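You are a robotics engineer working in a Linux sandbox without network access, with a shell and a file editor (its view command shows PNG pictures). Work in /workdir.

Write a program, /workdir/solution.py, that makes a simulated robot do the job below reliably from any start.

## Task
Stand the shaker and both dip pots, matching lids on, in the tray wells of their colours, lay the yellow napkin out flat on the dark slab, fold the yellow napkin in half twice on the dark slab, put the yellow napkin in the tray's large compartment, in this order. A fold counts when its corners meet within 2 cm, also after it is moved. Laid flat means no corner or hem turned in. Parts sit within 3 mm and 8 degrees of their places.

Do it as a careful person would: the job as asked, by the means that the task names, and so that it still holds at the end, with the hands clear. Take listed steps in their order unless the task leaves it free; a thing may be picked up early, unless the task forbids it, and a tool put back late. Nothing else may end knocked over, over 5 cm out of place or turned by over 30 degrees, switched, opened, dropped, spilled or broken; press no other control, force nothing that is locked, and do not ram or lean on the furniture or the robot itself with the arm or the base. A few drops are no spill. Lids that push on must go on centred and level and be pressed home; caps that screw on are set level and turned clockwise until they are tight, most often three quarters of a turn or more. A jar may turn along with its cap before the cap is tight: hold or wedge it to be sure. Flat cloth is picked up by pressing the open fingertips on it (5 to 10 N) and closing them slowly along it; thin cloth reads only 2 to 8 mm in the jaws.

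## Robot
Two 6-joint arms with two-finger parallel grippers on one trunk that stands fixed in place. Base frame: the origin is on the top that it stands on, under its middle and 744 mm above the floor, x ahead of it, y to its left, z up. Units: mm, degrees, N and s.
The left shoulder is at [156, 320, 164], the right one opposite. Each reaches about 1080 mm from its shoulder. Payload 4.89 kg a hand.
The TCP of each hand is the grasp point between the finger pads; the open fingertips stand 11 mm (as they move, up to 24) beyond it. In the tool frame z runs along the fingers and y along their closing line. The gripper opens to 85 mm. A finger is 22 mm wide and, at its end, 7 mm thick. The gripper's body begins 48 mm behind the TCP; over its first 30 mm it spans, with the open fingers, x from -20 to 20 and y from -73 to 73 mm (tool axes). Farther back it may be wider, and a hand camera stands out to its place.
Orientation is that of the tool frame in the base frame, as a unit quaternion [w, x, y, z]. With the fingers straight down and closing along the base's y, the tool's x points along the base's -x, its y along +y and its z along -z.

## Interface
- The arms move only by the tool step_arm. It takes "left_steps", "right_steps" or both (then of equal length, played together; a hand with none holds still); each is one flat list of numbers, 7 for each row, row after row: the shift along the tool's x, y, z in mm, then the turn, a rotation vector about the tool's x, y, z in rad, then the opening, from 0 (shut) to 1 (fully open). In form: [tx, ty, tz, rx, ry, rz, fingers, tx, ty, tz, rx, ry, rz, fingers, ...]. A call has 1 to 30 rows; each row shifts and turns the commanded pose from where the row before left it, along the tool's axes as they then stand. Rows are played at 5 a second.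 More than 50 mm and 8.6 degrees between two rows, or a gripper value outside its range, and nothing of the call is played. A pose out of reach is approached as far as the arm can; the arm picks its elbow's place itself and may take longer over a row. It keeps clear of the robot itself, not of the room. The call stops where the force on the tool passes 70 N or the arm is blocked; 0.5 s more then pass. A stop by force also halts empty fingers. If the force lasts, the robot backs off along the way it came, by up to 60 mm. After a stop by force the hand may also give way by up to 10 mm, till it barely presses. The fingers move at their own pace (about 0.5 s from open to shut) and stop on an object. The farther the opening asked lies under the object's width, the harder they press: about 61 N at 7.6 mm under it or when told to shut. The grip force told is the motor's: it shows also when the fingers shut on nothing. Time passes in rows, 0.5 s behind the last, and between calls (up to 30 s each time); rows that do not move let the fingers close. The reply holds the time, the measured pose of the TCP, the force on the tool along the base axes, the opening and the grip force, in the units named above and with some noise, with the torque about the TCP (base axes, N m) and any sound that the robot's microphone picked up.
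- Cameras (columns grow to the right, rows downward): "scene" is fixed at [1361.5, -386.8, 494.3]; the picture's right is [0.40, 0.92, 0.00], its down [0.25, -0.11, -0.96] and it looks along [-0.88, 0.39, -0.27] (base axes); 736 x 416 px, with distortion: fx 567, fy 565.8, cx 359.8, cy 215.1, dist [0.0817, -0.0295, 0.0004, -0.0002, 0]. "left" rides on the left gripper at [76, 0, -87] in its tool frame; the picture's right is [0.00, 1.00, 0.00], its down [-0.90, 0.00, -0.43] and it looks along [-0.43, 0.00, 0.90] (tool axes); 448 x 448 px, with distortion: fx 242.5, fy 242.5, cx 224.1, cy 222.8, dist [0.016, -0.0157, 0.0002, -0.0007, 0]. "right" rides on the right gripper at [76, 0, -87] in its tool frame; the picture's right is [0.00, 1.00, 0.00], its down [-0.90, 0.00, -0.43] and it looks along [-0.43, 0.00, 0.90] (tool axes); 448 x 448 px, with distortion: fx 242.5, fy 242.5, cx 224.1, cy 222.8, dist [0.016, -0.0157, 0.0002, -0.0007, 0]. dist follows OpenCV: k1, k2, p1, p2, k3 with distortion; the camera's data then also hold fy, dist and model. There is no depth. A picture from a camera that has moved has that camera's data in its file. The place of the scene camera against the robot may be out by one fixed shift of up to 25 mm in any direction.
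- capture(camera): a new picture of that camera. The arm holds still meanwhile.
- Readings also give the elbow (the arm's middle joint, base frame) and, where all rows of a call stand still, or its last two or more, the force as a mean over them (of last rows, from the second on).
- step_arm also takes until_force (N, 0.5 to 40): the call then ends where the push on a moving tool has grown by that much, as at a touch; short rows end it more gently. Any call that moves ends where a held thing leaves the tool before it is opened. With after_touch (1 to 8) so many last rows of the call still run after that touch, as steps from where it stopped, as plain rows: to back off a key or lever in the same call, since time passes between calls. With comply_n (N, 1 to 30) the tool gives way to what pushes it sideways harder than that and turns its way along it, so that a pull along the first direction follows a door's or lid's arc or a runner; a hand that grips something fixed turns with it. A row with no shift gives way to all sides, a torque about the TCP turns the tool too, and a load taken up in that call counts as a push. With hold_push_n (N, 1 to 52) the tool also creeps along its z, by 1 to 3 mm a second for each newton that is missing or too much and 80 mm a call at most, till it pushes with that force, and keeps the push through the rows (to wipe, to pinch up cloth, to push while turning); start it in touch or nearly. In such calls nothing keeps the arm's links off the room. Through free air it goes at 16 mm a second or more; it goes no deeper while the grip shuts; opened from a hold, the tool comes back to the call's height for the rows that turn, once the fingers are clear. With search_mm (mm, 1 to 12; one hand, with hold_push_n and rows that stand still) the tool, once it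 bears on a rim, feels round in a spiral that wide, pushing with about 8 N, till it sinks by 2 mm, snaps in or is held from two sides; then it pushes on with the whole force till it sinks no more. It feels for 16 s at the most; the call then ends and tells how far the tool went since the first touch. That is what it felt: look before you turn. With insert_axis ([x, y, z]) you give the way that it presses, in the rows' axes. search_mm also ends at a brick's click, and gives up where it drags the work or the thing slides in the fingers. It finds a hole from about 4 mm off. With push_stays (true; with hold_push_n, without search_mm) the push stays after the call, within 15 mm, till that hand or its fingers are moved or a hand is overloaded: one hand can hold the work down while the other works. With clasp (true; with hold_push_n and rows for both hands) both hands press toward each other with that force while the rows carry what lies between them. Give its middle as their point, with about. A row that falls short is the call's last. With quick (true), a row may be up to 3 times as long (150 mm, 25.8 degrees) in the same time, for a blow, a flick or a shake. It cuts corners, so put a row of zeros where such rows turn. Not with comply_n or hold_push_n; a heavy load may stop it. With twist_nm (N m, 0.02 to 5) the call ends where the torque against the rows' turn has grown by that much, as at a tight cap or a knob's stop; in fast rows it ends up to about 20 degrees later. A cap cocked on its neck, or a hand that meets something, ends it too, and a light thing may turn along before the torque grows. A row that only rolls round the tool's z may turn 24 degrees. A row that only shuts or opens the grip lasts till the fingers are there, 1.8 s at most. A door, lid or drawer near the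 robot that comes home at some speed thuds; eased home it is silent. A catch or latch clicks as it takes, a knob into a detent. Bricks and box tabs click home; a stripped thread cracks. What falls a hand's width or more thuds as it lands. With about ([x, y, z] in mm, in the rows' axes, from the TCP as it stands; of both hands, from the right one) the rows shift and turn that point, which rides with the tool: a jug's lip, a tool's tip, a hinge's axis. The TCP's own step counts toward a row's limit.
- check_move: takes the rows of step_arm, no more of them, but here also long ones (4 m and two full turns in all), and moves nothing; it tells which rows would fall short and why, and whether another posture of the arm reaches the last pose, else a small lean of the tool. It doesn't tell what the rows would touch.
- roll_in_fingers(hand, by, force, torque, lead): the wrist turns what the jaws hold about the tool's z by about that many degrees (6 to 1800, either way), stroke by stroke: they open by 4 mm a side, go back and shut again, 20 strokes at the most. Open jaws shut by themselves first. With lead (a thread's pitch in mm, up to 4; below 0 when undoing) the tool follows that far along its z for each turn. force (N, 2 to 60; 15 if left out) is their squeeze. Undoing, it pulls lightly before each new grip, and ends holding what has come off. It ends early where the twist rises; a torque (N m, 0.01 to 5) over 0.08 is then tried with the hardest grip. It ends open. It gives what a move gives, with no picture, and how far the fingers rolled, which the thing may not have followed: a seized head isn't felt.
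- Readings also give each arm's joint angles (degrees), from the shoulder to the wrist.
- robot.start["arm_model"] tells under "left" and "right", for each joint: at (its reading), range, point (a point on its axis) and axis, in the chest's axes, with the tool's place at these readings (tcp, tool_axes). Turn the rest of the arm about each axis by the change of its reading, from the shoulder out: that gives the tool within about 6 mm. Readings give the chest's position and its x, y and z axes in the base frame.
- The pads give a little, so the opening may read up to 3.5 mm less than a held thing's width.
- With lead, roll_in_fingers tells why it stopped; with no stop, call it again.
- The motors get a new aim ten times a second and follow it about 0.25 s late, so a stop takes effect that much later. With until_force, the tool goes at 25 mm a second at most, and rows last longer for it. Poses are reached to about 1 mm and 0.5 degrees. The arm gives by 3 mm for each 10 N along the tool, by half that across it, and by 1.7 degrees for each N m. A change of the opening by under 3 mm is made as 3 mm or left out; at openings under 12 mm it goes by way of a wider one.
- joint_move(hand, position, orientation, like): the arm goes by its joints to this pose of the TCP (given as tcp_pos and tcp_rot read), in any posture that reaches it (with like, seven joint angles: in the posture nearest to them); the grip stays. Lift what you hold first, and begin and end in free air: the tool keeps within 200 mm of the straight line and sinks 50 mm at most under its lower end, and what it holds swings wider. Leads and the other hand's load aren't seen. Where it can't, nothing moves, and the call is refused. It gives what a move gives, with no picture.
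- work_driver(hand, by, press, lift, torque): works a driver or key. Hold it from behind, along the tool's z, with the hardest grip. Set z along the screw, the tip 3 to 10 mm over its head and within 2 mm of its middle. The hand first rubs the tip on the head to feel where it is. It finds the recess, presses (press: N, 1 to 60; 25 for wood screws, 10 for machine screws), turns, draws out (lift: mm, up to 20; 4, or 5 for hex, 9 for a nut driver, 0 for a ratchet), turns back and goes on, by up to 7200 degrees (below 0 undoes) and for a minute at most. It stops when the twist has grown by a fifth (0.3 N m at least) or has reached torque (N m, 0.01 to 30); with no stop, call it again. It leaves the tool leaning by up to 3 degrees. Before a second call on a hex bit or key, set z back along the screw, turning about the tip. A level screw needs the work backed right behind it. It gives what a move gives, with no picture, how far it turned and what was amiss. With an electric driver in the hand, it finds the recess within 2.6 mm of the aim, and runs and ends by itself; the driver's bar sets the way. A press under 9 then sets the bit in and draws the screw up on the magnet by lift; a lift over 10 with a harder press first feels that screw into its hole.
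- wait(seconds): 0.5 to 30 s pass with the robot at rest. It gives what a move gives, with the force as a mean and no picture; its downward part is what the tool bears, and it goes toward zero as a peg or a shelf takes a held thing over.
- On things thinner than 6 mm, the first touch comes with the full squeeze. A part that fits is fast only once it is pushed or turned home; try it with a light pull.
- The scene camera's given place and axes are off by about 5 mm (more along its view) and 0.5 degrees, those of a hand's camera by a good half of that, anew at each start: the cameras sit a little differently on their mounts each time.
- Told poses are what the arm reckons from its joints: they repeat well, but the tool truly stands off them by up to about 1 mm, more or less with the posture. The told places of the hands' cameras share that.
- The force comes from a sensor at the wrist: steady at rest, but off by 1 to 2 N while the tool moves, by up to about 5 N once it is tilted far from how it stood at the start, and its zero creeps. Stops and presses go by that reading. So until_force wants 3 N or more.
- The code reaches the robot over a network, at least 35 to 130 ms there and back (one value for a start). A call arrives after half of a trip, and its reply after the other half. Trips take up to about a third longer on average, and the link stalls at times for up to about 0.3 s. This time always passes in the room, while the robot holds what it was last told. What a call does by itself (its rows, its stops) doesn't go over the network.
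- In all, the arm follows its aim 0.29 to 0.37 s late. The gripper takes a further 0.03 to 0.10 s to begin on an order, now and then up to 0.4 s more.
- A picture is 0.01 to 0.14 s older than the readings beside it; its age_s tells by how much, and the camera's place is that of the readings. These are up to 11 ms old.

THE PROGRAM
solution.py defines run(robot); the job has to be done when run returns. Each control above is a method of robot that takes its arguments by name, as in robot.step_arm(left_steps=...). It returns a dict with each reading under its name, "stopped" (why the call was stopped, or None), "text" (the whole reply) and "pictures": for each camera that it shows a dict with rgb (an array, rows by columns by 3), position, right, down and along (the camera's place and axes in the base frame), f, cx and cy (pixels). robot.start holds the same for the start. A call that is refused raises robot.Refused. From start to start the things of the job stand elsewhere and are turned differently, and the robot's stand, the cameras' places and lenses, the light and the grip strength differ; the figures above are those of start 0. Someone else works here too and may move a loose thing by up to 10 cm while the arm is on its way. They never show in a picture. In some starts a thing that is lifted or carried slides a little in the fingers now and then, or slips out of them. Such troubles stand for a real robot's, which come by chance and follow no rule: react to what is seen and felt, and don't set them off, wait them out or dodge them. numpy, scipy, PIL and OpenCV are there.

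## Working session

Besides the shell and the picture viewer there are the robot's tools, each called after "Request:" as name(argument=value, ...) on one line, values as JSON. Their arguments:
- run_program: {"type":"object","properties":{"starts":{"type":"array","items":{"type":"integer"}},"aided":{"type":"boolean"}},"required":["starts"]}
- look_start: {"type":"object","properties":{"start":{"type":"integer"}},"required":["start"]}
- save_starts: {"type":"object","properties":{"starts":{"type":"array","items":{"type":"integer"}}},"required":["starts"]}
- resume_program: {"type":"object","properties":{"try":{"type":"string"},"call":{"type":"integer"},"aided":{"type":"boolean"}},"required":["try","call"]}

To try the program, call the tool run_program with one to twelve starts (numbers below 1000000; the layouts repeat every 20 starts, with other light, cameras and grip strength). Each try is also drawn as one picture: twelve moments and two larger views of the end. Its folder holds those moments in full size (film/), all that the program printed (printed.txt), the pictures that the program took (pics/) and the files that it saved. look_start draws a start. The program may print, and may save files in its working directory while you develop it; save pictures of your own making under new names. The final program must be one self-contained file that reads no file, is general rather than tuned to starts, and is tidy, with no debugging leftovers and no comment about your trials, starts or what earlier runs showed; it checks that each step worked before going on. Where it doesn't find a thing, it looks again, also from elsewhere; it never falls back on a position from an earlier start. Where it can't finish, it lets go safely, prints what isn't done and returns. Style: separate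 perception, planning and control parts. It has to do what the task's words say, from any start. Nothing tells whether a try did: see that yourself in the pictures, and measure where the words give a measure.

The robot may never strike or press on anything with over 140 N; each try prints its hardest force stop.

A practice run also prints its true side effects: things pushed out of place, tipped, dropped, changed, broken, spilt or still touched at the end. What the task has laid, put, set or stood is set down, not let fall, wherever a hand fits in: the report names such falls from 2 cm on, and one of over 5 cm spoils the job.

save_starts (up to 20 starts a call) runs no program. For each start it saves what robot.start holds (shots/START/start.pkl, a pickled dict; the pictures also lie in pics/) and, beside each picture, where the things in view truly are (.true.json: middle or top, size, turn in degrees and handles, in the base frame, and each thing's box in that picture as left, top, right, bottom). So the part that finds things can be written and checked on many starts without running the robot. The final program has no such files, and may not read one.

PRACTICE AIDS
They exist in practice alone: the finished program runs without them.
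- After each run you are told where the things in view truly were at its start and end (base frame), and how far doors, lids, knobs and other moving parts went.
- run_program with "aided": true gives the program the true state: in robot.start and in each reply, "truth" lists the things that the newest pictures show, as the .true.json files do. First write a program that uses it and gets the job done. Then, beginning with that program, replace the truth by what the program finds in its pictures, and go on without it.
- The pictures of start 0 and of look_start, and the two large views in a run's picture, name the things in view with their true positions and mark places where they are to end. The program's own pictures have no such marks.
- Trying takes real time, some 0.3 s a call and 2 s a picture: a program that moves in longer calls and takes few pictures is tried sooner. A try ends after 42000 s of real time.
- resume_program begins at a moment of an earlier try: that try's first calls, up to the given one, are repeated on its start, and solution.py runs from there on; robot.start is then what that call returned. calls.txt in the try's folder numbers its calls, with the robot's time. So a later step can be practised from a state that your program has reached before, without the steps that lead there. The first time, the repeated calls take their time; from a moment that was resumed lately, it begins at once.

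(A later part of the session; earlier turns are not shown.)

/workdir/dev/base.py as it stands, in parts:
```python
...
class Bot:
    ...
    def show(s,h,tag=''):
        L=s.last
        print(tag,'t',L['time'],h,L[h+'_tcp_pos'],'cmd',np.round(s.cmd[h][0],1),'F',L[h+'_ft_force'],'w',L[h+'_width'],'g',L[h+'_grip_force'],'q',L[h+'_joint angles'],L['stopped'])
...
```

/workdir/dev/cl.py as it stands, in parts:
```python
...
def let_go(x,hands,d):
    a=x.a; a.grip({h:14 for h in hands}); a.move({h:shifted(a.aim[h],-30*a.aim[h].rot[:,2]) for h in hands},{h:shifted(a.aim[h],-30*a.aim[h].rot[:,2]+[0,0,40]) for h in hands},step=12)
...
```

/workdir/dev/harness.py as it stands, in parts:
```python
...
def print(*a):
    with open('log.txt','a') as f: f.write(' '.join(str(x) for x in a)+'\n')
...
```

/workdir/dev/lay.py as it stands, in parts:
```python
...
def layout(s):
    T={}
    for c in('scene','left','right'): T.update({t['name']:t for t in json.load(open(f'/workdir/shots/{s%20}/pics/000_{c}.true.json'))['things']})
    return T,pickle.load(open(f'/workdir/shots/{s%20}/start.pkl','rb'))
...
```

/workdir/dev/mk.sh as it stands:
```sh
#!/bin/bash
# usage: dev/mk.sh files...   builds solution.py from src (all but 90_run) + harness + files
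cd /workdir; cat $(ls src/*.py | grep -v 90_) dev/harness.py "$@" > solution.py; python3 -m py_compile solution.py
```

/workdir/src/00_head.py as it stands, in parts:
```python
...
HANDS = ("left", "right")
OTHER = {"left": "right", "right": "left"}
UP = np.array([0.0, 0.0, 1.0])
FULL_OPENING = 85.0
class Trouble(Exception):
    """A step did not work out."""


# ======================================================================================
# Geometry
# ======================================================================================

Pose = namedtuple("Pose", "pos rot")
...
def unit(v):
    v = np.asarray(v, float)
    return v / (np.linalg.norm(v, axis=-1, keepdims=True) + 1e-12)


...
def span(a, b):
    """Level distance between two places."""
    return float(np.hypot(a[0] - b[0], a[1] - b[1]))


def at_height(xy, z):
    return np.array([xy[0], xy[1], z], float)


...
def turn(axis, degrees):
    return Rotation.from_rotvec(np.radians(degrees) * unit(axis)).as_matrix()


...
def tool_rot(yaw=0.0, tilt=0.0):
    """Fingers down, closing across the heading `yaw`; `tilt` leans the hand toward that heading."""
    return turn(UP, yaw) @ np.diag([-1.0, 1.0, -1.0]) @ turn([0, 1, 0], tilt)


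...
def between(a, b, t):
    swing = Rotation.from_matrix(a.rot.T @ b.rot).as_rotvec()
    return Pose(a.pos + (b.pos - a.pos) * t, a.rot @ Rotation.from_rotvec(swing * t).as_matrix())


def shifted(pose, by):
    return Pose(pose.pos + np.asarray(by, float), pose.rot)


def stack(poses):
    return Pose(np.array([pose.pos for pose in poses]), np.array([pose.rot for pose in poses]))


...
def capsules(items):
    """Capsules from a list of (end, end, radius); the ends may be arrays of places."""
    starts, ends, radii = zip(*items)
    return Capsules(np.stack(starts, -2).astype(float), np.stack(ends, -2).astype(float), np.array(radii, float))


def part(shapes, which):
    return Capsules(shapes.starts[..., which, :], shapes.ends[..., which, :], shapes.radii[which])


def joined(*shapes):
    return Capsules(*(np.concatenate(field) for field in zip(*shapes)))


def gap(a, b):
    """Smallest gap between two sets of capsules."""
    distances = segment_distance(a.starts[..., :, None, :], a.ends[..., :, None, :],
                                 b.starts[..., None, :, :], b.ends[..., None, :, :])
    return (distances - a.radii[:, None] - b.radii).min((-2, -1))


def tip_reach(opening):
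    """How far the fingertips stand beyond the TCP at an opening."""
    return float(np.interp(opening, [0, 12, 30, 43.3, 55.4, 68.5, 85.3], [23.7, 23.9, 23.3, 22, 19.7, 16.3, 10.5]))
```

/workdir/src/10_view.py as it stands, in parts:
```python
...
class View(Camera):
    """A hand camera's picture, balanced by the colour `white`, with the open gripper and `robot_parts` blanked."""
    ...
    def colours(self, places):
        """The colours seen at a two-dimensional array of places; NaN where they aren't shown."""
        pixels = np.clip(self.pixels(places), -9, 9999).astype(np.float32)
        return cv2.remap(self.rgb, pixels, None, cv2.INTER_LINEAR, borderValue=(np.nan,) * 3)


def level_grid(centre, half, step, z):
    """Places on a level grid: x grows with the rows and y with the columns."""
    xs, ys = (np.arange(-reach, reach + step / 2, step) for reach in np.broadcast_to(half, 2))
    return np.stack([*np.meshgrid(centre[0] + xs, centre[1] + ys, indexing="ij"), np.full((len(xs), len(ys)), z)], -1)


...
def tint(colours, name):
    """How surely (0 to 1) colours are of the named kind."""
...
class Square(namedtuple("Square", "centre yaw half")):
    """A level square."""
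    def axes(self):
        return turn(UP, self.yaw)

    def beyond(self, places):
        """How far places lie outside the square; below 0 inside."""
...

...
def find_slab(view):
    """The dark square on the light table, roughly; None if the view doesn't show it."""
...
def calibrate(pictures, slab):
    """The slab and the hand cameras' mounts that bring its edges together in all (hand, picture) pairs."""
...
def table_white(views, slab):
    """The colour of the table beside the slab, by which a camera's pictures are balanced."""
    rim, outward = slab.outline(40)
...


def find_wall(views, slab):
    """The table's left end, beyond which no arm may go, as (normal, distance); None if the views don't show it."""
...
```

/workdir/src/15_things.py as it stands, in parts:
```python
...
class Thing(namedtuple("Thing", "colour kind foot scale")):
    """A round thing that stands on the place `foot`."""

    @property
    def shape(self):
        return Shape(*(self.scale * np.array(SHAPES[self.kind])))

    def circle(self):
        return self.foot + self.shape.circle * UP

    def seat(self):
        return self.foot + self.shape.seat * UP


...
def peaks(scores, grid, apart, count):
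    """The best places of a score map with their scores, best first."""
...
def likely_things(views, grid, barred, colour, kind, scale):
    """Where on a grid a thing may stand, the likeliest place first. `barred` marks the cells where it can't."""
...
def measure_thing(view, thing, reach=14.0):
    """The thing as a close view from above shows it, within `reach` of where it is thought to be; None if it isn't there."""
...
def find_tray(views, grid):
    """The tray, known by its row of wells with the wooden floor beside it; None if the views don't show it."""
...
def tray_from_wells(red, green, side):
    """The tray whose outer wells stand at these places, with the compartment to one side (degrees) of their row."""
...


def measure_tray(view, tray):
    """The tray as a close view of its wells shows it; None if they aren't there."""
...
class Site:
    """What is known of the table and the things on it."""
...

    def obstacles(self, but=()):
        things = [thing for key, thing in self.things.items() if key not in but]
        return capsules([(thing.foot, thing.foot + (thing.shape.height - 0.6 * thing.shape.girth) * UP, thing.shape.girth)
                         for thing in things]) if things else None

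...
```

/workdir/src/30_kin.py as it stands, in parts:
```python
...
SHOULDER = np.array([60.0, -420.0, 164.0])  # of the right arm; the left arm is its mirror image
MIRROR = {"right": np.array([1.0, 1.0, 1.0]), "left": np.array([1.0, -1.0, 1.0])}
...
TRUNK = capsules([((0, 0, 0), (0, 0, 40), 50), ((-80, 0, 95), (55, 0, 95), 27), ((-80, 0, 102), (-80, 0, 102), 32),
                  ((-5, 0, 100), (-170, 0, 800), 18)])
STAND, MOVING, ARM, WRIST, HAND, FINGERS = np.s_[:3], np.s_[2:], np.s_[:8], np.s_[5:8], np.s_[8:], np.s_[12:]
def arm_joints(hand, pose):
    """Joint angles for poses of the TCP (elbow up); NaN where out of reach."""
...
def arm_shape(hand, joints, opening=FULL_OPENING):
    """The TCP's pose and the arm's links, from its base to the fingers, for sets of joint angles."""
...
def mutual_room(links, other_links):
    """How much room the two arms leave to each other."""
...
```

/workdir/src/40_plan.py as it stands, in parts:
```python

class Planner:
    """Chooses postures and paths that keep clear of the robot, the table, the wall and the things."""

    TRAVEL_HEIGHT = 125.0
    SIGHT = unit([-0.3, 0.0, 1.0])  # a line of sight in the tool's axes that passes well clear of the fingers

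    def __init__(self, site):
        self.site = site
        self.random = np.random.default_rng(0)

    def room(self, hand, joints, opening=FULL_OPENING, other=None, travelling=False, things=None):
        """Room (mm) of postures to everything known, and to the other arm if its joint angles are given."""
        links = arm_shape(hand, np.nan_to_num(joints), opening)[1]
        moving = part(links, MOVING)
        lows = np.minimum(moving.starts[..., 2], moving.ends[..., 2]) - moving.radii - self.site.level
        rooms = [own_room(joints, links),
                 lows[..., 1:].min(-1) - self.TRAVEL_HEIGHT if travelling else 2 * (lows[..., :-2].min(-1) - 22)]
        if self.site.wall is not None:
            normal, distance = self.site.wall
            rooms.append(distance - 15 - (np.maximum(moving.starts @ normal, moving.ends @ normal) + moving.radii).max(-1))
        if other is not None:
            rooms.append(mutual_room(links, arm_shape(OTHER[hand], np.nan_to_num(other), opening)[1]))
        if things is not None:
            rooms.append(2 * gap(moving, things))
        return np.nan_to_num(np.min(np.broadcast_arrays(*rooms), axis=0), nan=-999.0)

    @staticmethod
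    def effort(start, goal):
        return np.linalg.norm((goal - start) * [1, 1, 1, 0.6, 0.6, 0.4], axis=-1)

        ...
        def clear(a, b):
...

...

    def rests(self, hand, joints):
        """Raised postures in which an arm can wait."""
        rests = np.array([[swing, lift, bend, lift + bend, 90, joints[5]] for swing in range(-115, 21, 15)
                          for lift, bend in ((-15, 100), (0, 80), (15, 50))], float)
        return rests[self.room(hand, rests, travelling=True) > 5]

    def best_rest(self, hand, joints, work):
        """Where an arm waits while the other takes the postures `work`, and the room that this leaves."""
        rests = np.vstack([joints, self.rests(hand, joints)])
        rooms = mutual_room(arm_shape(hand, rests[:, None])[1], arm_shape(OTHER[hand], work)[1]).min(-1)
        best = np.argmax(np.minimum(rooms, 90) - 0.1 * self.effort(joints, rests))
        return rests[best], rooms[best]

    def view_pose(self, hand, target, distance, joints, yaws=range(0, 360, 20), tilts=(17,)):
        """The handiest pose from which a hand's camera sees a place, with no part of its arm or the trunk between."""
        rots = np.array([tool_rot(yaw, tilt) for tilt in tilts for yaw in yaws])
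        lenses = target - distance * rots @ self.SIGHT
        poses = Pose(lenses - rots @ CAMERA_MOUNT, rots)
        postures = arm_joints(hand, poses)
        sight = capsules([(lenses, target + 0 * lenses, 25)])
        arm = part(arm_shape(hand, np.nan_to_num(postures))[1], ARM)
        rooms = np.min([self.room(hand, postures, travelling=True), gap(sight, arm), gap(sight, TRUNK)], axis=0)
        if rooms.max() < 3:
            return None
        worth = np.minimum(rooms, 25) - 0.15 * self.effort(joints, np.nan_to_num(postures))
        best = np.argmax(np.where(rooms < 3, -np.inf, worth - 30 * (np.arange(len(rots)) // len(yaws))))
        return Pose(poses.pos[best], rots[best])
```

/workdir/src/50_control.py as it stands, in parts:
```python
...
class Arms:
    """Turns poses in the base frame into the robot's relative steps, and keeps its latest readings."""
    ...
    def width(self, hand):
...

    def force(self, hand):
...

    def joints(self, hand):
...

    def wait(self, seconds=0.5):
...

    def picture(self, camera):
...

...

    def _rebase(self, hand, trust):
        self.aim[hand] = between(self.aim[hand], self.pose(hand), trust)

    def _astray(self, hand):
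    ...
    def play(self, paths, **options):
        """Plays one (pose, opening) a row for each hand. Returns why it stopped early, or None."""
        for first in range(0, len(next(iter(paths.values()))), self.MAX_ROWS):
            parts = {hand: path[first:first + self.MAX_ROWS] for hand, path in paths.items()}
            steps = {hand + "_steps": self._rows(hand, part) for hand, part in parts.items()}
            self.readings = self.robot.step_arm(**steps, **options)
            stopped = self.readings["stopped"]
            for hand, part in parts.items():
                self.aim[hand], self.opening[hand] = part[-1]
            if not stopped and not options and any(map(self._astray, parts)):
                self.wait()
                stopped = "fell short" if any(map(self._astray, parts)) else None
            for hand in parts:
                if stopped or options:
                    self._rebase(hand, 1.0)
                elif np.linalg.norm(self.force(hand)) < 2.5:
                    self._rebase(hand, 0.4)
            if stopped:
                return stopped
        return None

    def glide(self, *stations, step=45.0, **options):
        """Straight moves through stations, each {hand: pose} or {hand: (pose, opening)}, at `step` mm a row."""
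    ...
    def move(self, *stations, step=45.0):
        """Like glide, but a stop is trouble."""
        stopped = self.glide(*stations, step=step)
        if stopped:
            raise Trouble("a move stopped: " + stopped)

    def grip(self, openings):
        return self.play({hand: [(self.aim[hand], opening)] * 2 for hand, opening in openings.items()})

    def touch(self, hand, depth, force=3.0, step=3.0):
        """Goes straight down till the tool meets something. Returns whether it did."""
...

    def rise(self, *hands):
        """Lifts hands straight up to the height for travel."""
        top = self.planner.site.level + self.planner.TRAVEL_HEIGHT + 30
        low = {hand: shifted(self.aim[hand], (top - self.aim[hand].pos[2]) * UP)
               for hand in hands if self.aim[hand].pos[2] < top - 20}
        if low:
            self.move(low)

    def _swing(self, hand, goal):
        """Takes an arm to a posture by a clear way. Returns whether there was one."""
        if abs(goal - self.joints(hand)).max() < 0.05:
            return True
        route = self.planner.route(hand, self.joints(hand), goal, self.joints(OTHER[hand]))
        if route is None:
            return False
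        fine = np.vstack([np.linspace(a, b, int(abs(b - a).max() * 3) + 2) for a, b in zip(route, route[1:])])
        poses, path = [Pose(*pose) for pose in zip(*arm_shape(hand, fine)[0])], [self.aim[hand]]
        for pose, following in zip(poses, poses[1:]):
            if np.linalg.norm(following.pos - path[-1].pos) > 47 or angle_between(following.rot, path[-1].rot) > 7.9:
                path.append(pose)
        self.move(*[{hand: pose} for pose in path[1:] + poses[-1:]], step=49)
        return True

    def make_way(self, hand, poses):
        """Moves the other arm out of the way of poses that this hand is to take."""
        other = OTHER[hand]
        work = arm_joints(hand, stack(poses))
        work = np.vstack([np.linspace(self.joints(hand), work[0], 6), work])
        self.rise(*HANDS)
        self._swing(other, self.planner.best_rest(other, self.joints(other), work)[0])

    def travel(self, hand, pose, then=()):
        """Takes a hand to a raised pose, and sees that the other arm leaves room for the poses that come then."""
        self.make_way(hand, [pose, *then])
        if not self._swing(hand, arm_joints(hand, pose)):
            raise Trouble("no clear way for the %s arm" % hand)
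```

```bash
cd /workdir && python3 - <<'P'
s=open('src/40_plan.py').read()
s=s.replace('''

class Planner:''','''

TRAVEL_HEIGHT = 125.0
GRIP_TILTS = (0, 15, 30, 45, 55)
GRIP_MARGIN = 24.0


def grip_line(thing, rot, level):
    """The poses by which a hand comes down on a thing: to look at it, over it, just clear of it and holding it."""
    shape, along = thing.shape, rot[:, 2]
    pad = thing.foot + (shape.tips + 11 * abs(rot[2, 0]) - 10 * along[2]) * UP
    hold = pad - (tip_reach(shape.width) - 10) * along
    near = hold + 26 * UP
    look = pad - along * max(160, (pad[2] - level - TRAVEL_HEIGHT - 35) / along[2])
    return [Pose(place, rot) for place in (look, near + 55 * unit(UP - along), near, hold)]


class Planner:''')
s=s.replace("    TRAVEL_HEIGHT = 125.0\n    SIGHT","    SIGHT").replace("self.TRAVEL_HEIGHT","TRAVEL_HEIGHT")
s=s.replace('''        self.random = np.random.default_rng(0)
''','''        self.random = np.random.default_rng(0)
        self.unreached = {hand: [] for hand in HANDS}
''')
s=s.replace('''        return np.nan_to_num(np.min(np.broadcast''','''        rooms += [np.where(self.effort(joints, posture) < 20, -1, np.inf) for posture in self.unreached[hand] if not travelling]
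        return np.nan_to_num(np.min(np.broadcast''')
s=s.replace("rooms = np.min([self.room(hand, postures, travelling=True), gap(sight, arm), gap(sight, TRUNK)], axis=0)",
"""rooms = np.min([self.room(hand, postures), self.room(hand, postures, travelling=True),
                        self.room_from_resting(hand, postures[:, None]), gap(sight, arm), gap(sight, TRUNK)], axis=0)""")
s=s.replace('''    def rests(self, hand, joints):
        """Raised postures in which an arm can wait."""
        rests = np.array([[swing, lift, bend, lift + bend, 90, joints[5]] for''','''    def rests(self, hand, roll=0.0):
        """Raised postures in which an arm can wait."""
        rests = np.array([[swing, lift, bend, lift + bend, 90, roll] for''').replace("self.rests(hand, joints)","self.rests(hand, joints[5])")
s=s.replace('''    def best_rest(''','''    def room_from_resting(self, hand, work):
        """The room that the other arm can leave to each row of postures by waiting in the right place."""
        links = arm_shape(hand, np.nan_to_num(work))[1]
        return np.max([mutual_room(links, arm_shape(OTHER[hand], rest)[1]).min(-1) for rest in self.rests(OTHER[hand])], axis=0)

    def best_rest(''')
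s=s.replace('''`work`, and the room that this leaves."""''','''`work`."""''').replace('''        best = np.argmax(np.minimum(rooms, 90) - 0.1 * self.effort(joints, rests))
        return rests[best], rooms[best]''','''        return rests[np.argmax(np.minimum(rooms, 90) + 3 * np.minimum(rooms, 15) - 0.1 * self.effort(joints, rests))]''')
s+='''
    def best_grip(self, hand, thing, tilt, joints):
        """The best way to hold a thing where it stands with a given tilt: its worth, orientation and posture."""
        lines = [grip_line(thing, tool_rot(yaw, tilt), self.site.level) for yaw in range(0, 360, 10)]
        postures = arm_joints(hand, stack([stack(line) for line in lines]))
        others = self.site.obstacles(apart_from=thing)
        rooms = self.room(hand, postures, thing.shape.width + GRIP_MARGIN, things=others).min(-1)
        usable = rooms > 1
        if usable.any():
            rooms[usable] = np.minimum(rooms[usable], self.room_from_resting(hand, postures[usable]))
        worth = np.where(rooms > 1, np.minimum(rooms, 24) - 0.3 * tilt - 0.03 * self.effort(joints, postures[:, 0]), -np.inf)
        best = worth.argmax()
        return worth[best], lines[best][0].rot, postures[best, 0]

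    def transfer(self, thing, foot, joints):
        """The hand, of those in `joints`, and its two orientations that best bring a thing to a place; None if none can."""
        best, most = None, -np.inf
        for tilt, hand in itertools.product(GRIP_TILTS, joints):
            if most > 2 * (24 - 0.3 * tilt):
                break
            taking, take_rot, posture = self.best_grip(hand, thing, tilt, joints[hand])
            if np.isfinite(taking):
                putting, put_rot, _ = self.best_grip(hand, thing._replace(foot=foot), tilt, posture)
                if taking + putting > most:
                    best, most = (hand, take_rot, put_rot), taking + putting
        return best
'''
open('src/40_plan.py','w').write(s)

s=open('src/15_things.py').read()
i=s.index('    def obstacles(')
s=s[:i]+'''    def ground(self, place):
        """The place on the table, or on the tray's floor, under a place."""
        compartment = self.tray.compartment
        return at_height(place, compartment.centre[2] if compartment.beyond(place) < 0 else self.level)

    def obstacles(self, apart_from=None):
        """The things as capsules, leaving out one of them and what it stands on."""
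        things = [thing for thing in self.things.values()
                  if apart_from is None or thing.key != apart_from.key and span(thing.foot, apart_from.foot) > 15]
        return capsules([(thing.foot, thing.foot + (thing.shape.height - 0.7 * thing.shape.girth) * UP, thing.shape.girth)
                         for thing in things]) if things else None

    def free_room(self, places):
        """How far places on the table lie from the robot's feet, the wells and the things."""
        discs = [(np.zeros(2), 50), *((SHOULDER * mirror, 75) for mirror in MIRROR.values()),
                 *((thing.foot, thing.shape.girth) for thing in [*self.tray.wells.values(), *self.things.values()])]
        return np.min([np.linalg.norm(places[..., :2] - centre[:2], axis=-1) - radius for centre, radius in discs], axis=0)
'''
s=s.replace('''    @property
    def shape(self):''','''    @property
    def key(self):
        return self.colour, self.kind

    @property
    def shape(self):''')
open('src/15_things.py','w').write(s)

s=open('src/50_control.py').read()
s=s.replace('''            for hand in parts:
                if stopped or options:
                    self._rebase(hand, 1.0)
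                elif np.linalg.norm(self.force(hand)) < 2.5:
                    self._rebase(hand, 0.4)
''','''            if stopped or options:
                self._rebase(parts, 1.0)
''')
s=s.replace('''    def _rebase(self, hand, trust):
        self.aim[hand] = between(self.aim[hand], self.pose(hand), trust)
''','''    def _rebase(self, hands, trust):
        for hand in hands:
            self.aim[hand] = between(self.aim[hand], self.pose(hand), trust)
''')
s=s.replace('''"""Like glide, but a stop is trouble."""''','''"""A glide through free air, where a stop is trouble."""''')
s=s.replace('''            raise Trouble("a move stopped: " + stopped)
''','''            raise Trouble("a move stopped: " + stopped)
        self._rebase(stations[-1], 0.5)
''')
s=s.replace("self.planner.TRAVEL_HEIGHT","TRAVEL_HEIGHT").replace("self.joints(other), work)[0])","self.joints(other), work))")
s=s.replace("path[1:] + poses[-1:]]","path[1:] + poses[-1:] * 3]")
s=s.replace('''        if not self._swing(hand, arm_joints(hand, pose)):
            raise Trouble("no clear way for the %s arm" % hand)
''','''        if not self._swing(hand, arm_joints(hand, pose)):
            self.planner.unreached[hand].append(arm_joints(hand, pose))
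            raise Trouble("no clear way for the %s arm" % hand)
''')
s=s.replace('''    def rise(self''','''    def feel_home(self, hand, force):
        """Pushes what the hand holds straight down, feeling round for the opening under it."""
        down = [float(value) for value in -self.aim[hand].rot[2]]
        self.play({hand: [(self.aim[hand], self.opening[hand])] * 3}, hold_push_n=force, search_mm=5, insert_axis=down)

    def rise(self''')
open('src/50_control.py','w').write(s)
P
cat > src/55_eyes.py <<'E'


class Eyes:
    """Takes the hand cameras to where they are needed, and keeps the site up to date with what they show."""

    CALIBRATION_VIEWS = ((-90, 400, 17), (0, 430, 40), (90, 400, 17), (180, 330, 5))  # yaw, distance, tilt
    THINGS = (("red", "pot"), ("green", "pot"), ("red", "lid"), ("green", "lid"), ("grey", "shaker"))

    def __init__(self, arms):
        self.arms, self.planner, self.site = arms, arms.planner, arms.planner.site
        self.mounts = {hand: np.zeros(6) for hand in HANDS}
        self.whites = {hand: 1.0 for hand in HANDS}
        self.overviews = []

    def view(self, hand):
        own, other = (arm_shape(side, self.arms.joints(side))[1] for side in (hand, OTHER[hand]))
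        return View(self.arms.picture(hand), self.mounts[hand], self.whites[hand], joined(part(own, ARM), other, TRUNK))

    def aim_at(self, target, distance, hands=None, yaws=range(0, 360, 20), tilts=(17, 32, 2)):
        """Brings a camera to look at a place, from above if it can. Returns its hand, or None."""
        hands = hands or (HANDS if target[1] > 150 else HANDS[::-1])
        for tilt, hand, _ in itertools.product(tilts, hands, range(2)):
            pose = self.planner.view_pose(hand, np.asarray(target, float), distance, self.arms.joints(hand), yaws, tilt)
            if pose is not None:
                try:
                    self.arms.travel(hand, pose)
                    return hand
                except NoWay:
                    continue
        return None

    def look(self, target, distance, **how):
        """A view of a place, in a list that is empty if no camera gets there."""
        hand = self.aim_at(target, distance, **how)
        return [self.view(hand)] if hand else []

    def _assume_wall(self, normal):
        """Till the table's end has been seen, the room is taken to end where the left arm does."""
        links = arm_shape("left", self.arms.joints("left"))[1]
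        self.site.wall = normal, (np.maximum(links.starts @ normal, links.ends @ normal) + links.radii).max() + 18

    def find_bearings(self):
        """Finds the slab, and by its edges the table's height and how the cameras truly sit."""
        self._assume_wall(np.array([0.0, 1.0, 0.0]))
        slab = next(filter(None, (find_slab(view) for side in (-40, 140, -200) for view in self.look((320, side, 0), 520))), None)
        if slab is None:
            raise Trouble("the dark slab isn't to be seen")
        self._assume_wall(slab.axes()[:, 1])
        pictures = [(hand, self.arms.picture(hand)) for hand in HANDS[::-1] for yaw, distance, tilt in self.CALIBRATION_VIEWS
                    if self.aim_at(slab.centre, distance, [hand], MIRROR[hand][1] * (yaw + np.arange(-40, 41, 20)), (tilt, 17))]
        self.site.slab, self.mounts = calibrate(pictures, slab)
        self.site.level = self.site.slab.centre[2]
        for hand in HANDS:
            views = [View(picture, self.mounts[hand]) for side, picture in pictures if side == hand]
            self.whites[hand] = table_white(views, self.site.slab) if views else 1.0

    def survey(self):
        """Looks over the whole table, each time from other places, and finds its end and the tray."""
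        slab, self.overviews = self.site.slab, []
        for ahead, left in ((0, 430), (-200, 130), (20, -130), (-200, -350), (60, -450)):
            target = slab.centre + slab.axes() @ at_height((ahead, left) + self.planner.random.uniform(-30, 30, 2), 0)
            self.overviews += self.look(target, 500)
        self.site.wall = find_wall(self.overviews, slab) or self.site.wall
        tray = find_tray(self.overviews, self.site.grid())
        if tray is None:
            raise Trouble("the tray isn't to be seen")
        close = [measure_tray(view, tray) for view in self.look(tray.wells["grey"].foot, 290)]
        self.site.tray = next(filter(None, close), tray)

    def find_things(self, known):
        """Finds all things but the known ones in the last survey, and makes sure of each from close by."""
        self.site.things, grid = dict(known), self.site.grid()
        for key in self.THINGS:
            if key not in known:
                guesses = likely_things(self.overviews, grid, self.site.free_room(grid) < 20, *key, self.site.tray.scale)
                found = next(filter(None, (self.confirm(guess._replace(foot=self.site.ground(guess.foot))) for guess in guesses)), None)
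                if found:
                    self.site.things[key] = found

    def confirm(self, thing):
        return next((measure_thing(view, thing) for view in self.look(thing.circle(), 270)), None)
E
cat > src/60_rigid.py <<'E'


# ======================================================================================
# The job: shaker, pots and lids
# ======================================================================================

class Setting:
    """Stands the shaker and the pots in their wells and puts the lids on."""

    ORDER = (("grey", "shaker"), ("red", "pot"), ("green", "pot"), ("red", "lid"), ("green", "lid"))
    TRIES = 5

    def __init__(self, eyes):
        self.eyes, self.arms, self.planner, self.site = eyes, eyes.arms, eyes.planner, eyes.site
        self.seated = []

    def run(self):
        """Returns the things that are not in their places."""
        stale = True
        for key in self.ORDER:
            for _ in range(self.TRIES):
                if key in self.seated or key[1] == "lid" and (key[0], "pot") not in self.seated:
                    break
                try:
                    if stale:
                        self.take_stock()
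                    self.bring(key)
                    stale = False
                except Trouble as trouble:
                    print("%s %s: %s" % (*key, trouble))
                    self.arms.let_go()
                    stale = True
        return [key for key in self.ORDER if key not in self.seated]

    def take_stock(self):
        self.eyes.survey()
        self.site.things = {}
        for key in self.seated:
            self.site.things[key] = Thing(*key, self.holder(key).seat(), self.site.tray.scale)
        self.eyes.find_things(self.site.things)

    def holder(self, key):
        """The well that a thing goes into, or the pot that a lid goes onto."""
        colour, kind = key
        return self.site.things[colour, "pot"] if kind == "lid" else self.site.tray.wells[colour]

    def bring(self, key):
        if key not in self.site.things:
            raise Trouble("it isn't to be seen")
        holder = self.holder(key)
        plan = self.plan(self.site.things[key], holder.seat())
        if plan is None:
            self.pass_over(self.site.things[key], holder.seat())
            plan = self.plan(self.site.things[key], holder.seat())
        if plan is None:
            raise Trouble("no arm reaches both it and its place")
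        for _ in range(3):
            if self.carry(self.site.things[key], holder.seat(), *plan, holder):
                self.seated.append(key)
                return
            holder = self.holder(key)
            plan = plan[0], plan[2], plan[2]
        raise Trouble("it doesn't go home")

    def plan(self, thing, foot):
        return self.planner.transfer(thing, foot, {hand: self.arms.joints(hand) for hand in HANDS})

    def pass_over(self, thing, goal):
        """Stands a thing on a bare part of the slab, where the other arm can take it."""
        for view in self.eyes.look(self.site.slab.centre, 480):
            for spot in bare_spots(view, self.site):
                plan = self.plan(thing, spot)
                if plan and self.plan(thing._replace(foot=spot), goal):
                    return self.carry(thing, spot, *plan)
        raise Trouble("there is no place to pass it from arm to arm")

    def carry(self, thing, foot, hand, take_rot, put_rot, holder=None):
        """Takes a thing to a place, or into its holder there. Returns whether it is seen and felt to sit right."""
        thing = self.take(hand, thing, take_rot)
        try:
            line = self.hover(hand, thing._replace(foot=foot), put_rot)
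            if holder:
                foot = self.measure(hand, holder).seat()
        except Trouble:
            if self.holds(hand, thing):
                self.hover(hand, thing, take_rot)
                self.put(hand, thing, take_rot, feel=False)
            raise
        thing = thing._replace(foot=foot)
        proud = self.put(hand, thing, put_rot, feel=holder is not None)
        self.site.things[thing.key] = self.measure(hand, thing)
        off = span(self.site.things[thing.key].foot, foot)
        print("put", thing.key, hand, round(proud, 1), round(off, 1))
        return off < (3.0 if proud < 3 else 1.5)

    def hover(self, hand, thing, rot):
        line = grip_line(thing, rot, self.site.level)
        self.arms.travel(hand, line[0], then=line[1:])

    def measure(self, hand, thing):
        seen = measure_thing(self.eyes.view(hand), thing)
        if seen is None:
            raise Trouble("the %s %s isn't where it should be" % thing.key)
        return seen

    def holds(self, hand, thing):
        return abs(self.arms.width(hand) - thing.shape.width + 1) < 5

    def take(self, hand, thing, rot):
        """Looks at a thing once more, grips it and lifts it. Returns it as it stood."""
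        self.hover(hand, thing, rot)
        thing = self.measure(hand, thing)
        look, over, near, hold = grip_line(thing, rot, self.site.level)
        wide = min(thing.shape.width + GRIP_MARGIN, FULL_OPENING)
        self.arms.move({hand: (over, wide)}, {hand: near}, step=30)
        met = self.arms.glide({hand: hold}, step=5, until_force=6)
        if not met:
            self.arms.grip({hand: thing.shape.width - 10})
        if met or not self.holds(hand, thing):
            self.arms.grip({hand: wide})
            self.arms.move({hand: near}, {hand: over}, {hand: look})
            raise Trouble("the fingers didn't get round it")
        self.arms.move({hand: near}, step=13)
        self.arms.move({hand: over}, {hand: look}, step=35)
        return thing

    def put(self, hand, thing, rot, feel):
        """Sets the held thing down on its foot's place and lets go. Returns how much too high it came to rest."""
        look, over, near, hold = grip_line(thing, rot, self.site.level)
        if not self.holds(hand, thing):
            raise Trouble("it slipped out of the fingers")
        self.arms.move({hand: over}, {hand: near}, step=30)
        self.arms.glide({hand: shifted(hold, -4 * UP)}, step=3, until_force=4)
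        if feel and self.arms.pose(hand).pos[2] - hold.pos[2] > 2:
            self.arms.feel_home(hand, 10)
        proud = self.arms.pose(hand).pos[2] - hold.pos[2]
        self.arms.grip({hand: thing.shape.width + 16})
        self.arms.move({hand: shifted(self.arms.aim[hand], 26 * UP)}, {hand: over}, {hand: (look, FULL_OPENING)}, {hand: look}, {hand: look}, step=30)
        return proud
E
python3 - <<'P'
import re
s=open('/workdir/src/60_rigid.py').read().replace("line = self.hover","self.hover"); open('/workdir/src/60_rigid.py','w').write(s)
s=open('/workdir/src/00_head.py').read()
s=s.replace('''    """A step did not work out."""
''','''    """A step did not work out."""


class NoWay(Trouble):
    """An arm has no clear way to a pose."""
''')
open('/workdir/src/00_head.py','w').write(s)
s=open('/workdir/src/50_control.py').read()
s=s.replace('raise Trouble("no clear way','raise NoWay("no clear way')
s=s.replace('''    def _swing(''','''    def let_go(self):
        """Sets down whatever the hands still hold, opens them and lifts them clear."""
        for hand in HANDS:
            if self.width(hand) > max(self.opening[hand] + 3, 8):
                self.touch(hand, self.aim[hand].pos[2] - self.planner.site.level - 20, force=5, step=5)
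        self.grip({hand: min(self.width(hand) + 20, FULL_OPENING) for hand in HANDS})
        self.rise(*HANDS)
        self.grip({hand: FULL_OPENING for hand in HANDS})

    def _swing(''')
s=s.replace('''        if low:
            self.move(low)''','''        if low:
            self.glide(low)''')
open('/workdir/src/50_control.py','w').write(s)
s=open('/workdir/src/40_plan.py').read()
s=s.replace("yaws=range(0, 360, 20), tilts=(17,)):","yaws, tilt):").replace("for tilt in tilts for yaw in yaws]","for yaw in yaws]").replace("worth - 30 * (np.arange(len(rots)) // len(yaws))))","worth))")
open('/workdir/src/40_plan.py','w').write(s)
s=open('/workdir/src/15_things.py').read()
s+='''

def bare_spots(view, site):
    """Places on the slab with nothing near them, the freest first."""
    grid = level_grid(site.slab.centre, 1.45 * site.slab.half, 4.0, site.level)
    bare = (tint(view.colours(grid), "grey") > 0.5) & (site.slab.beyond(grid) < 25)
    room = np.minimum(4.0 * ndimage.distance_transform_edt(bare), site.free_room(grid))
    return [place for place, free in peaks(room, grid, 70, 5) if free > 45]
'''
open('/workdir/src/15_things.py','w').write(s)
P
cat > dev/e21.py <<'E'
def main(robot):
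    eyes=Eyes(Arms(robot,Planner(Site()))); eyes.find_bearings(); print('left over',Setting(eyes).run())
    eyes.look(eyes.site.tray.wells['grey'].foot,290)
    report_rigid(robot)
E
cat >> dev/harness.py <<'E'
def report_rigid(robot):
    T=robot.truth
    if 'bamboo tasting tray' not in T: return
    tr=T['bamboo tasting tray']; sc=tr['size'][1]/322; A=turn(UP,tr['yaw']); z=tr['foot_top_z'][0]
    print('RIGID',*['%.1f/z%d/t%d'%(span(T[n]['centre'],T[n[:-4]]['centre'] if 'lid' in n else tr['centre']+A@[k*74.5,114.4,0]*sc),T[n]['foot_top_z'][0]-z,T[n]['tilt']) for n,k in(('pepper shaker',0),('salsa pot',-1),('guacamole pot',1),('salsa pot lid',-1),('guacamole pot lid',1)) if n in T])
E
dev/mk.sh dev/e21.py; cat > dev/t_plan.py <<'E'
import sys,time; sys.path.insert(0,'dev'); from data import *; from lay import layout
G=src(); globals().update(G)
N={'pepper shaker':('grey','shaker'),'salsa pot':('red','pot'),'guacamole pot':('green','pot'),'salsa pot lid':('red','lid'),'guacamole pot lid':('green','lid')}
def true_site(s):
    T,st=layout(s); sl=T.get('dark slab',{'top':[282,66,-5],'yaw':-95}); S=np.array(sl['top'],float); site=Site(); site.level=S[2]; site.slab=Square(S,sl['yaw']+90,210); n=site.slab.axes()[:,1]; site.wall=(n,n@S+636)
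    tr=T['bamboo tasting tray']; sc=tr['size'][1]/322; A=turn(UP,tr['yaw']); site.tray=tray_from_wells(*[at_height(tr['centre'],S[2])+A@[k*74.5,114.4,0]*sc for k in(-1,1)],-90)
    for n,k in N.items(): site.things[k]=Thing(*k,at_height(T[n]['centre'],S[2]),sc)
    return site,st,T
if __name__=='__main__':
  for s in range(20):
    site,st,T=true_site(s); pl=Planner(site); J={h:np.delete(st[h+'_joint angles'],2) for h in HANDS}; o=[]; t0=time.time()
    f=lambda p:'%s%d'%(p[0][0],round(np.degrees(np.arccos(min(1,-p[1][2,2]))))) if p else 'NONE'
    for k in N.values():
        th=site.things[k]; goal=(site.things[k[0],'pot'] if k[1]=='lid' else site.tray.wells[k[0]]).seat(); p=pl.transfer(th,goal,J)
        sp=site.slab.centre+site.slab.axes()@[120,-120,0]
        o.append(f(p) if p else f(pl.transfer(th,sp,J))+'>'+f(pl.transfer(th._replace(foot=sp),goal,J))); site.things[k]=th._replace(foot=goal)
    print(s,*o,'%.1fs'%(time.time()-t0),len(pl.rests('left')))
E
python3 dev/t_plan.py
```

```text
0 r45 l15 l30 l15 l0 2.5s 15
1 l0 r0 r0 l0 r0 1.7s 13
2 l0 r0 r0 l0 l15 1.6s 12
3 r15 r15 l15 r0 l15 2.3s 12
4 r0 l0 r0 l30 r0 1.7s 12
5 r0 r0 r0 l0 l0 1.2s 10
6 r15 r0 r15 r30 r15 1.8s 13
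7 r0 l0 r0 r0 l15 1.3s 8
8 r15 r30 l15 r30 l0 3.0s 14
9 l0 l0 r0 l0 l30 1.6s 10
10 l0 l0 r15 l0 l45 1.8s 10
11 l0 r0 r0 l0 l15 2.0s 12
12 l0 l0 l0 l0 l0 1.5s 15
13 l0 l0 l0 l0 l0 1.5s 10
14 l15 l30 l15 l30 l0 2.0s 12
15 l0 r0 r0 r0 r0 1.1s 10
16 l15 l15 r0 l0 r0 1.2s 6
17 l0 l0 r0 l0 r0 1.6s 15
18 r0 l15 r15 l15 r15 1.8s 10
19 l0 l30 l15 l15 l0 1.6s 10
```

```bash
cd /workdir && ls && ls src dev && wc -l src/*.py
```

```text
__pycache__
dev
pics
runs
shots
solution.py
src
start0
dev:
a.png
b.png
base.py
cal.pk
cl.py
data.py
e1.py
e10.py
e11.py
e12.py
e13.py
e2.py
e20.py
e21.py
e3.py
e4.py
e5.py
e6.py
e7.py
harness.py
kin.py
lay.py
m0.png
m1.png
mk.sh
mock.py
mont.py
old
pole.py
sum.sh
summ.py
t_cal.py
t_plan.py
t_things.py

src:
00_head.py
10_view.py
15_things.py
30_kin.py
40_plan.py
50_control.py
55_eyes.py
60_rigid.py
  142 src/00_head.py
  167 src/10_view.py
  220 src/15_things.py
   84 src/30_kin.py
  131 src/40_plan.py
  159 src/50_control.py
   81 src/55_eyes.py
  139 src/60_rigid.py
 1123 total
```

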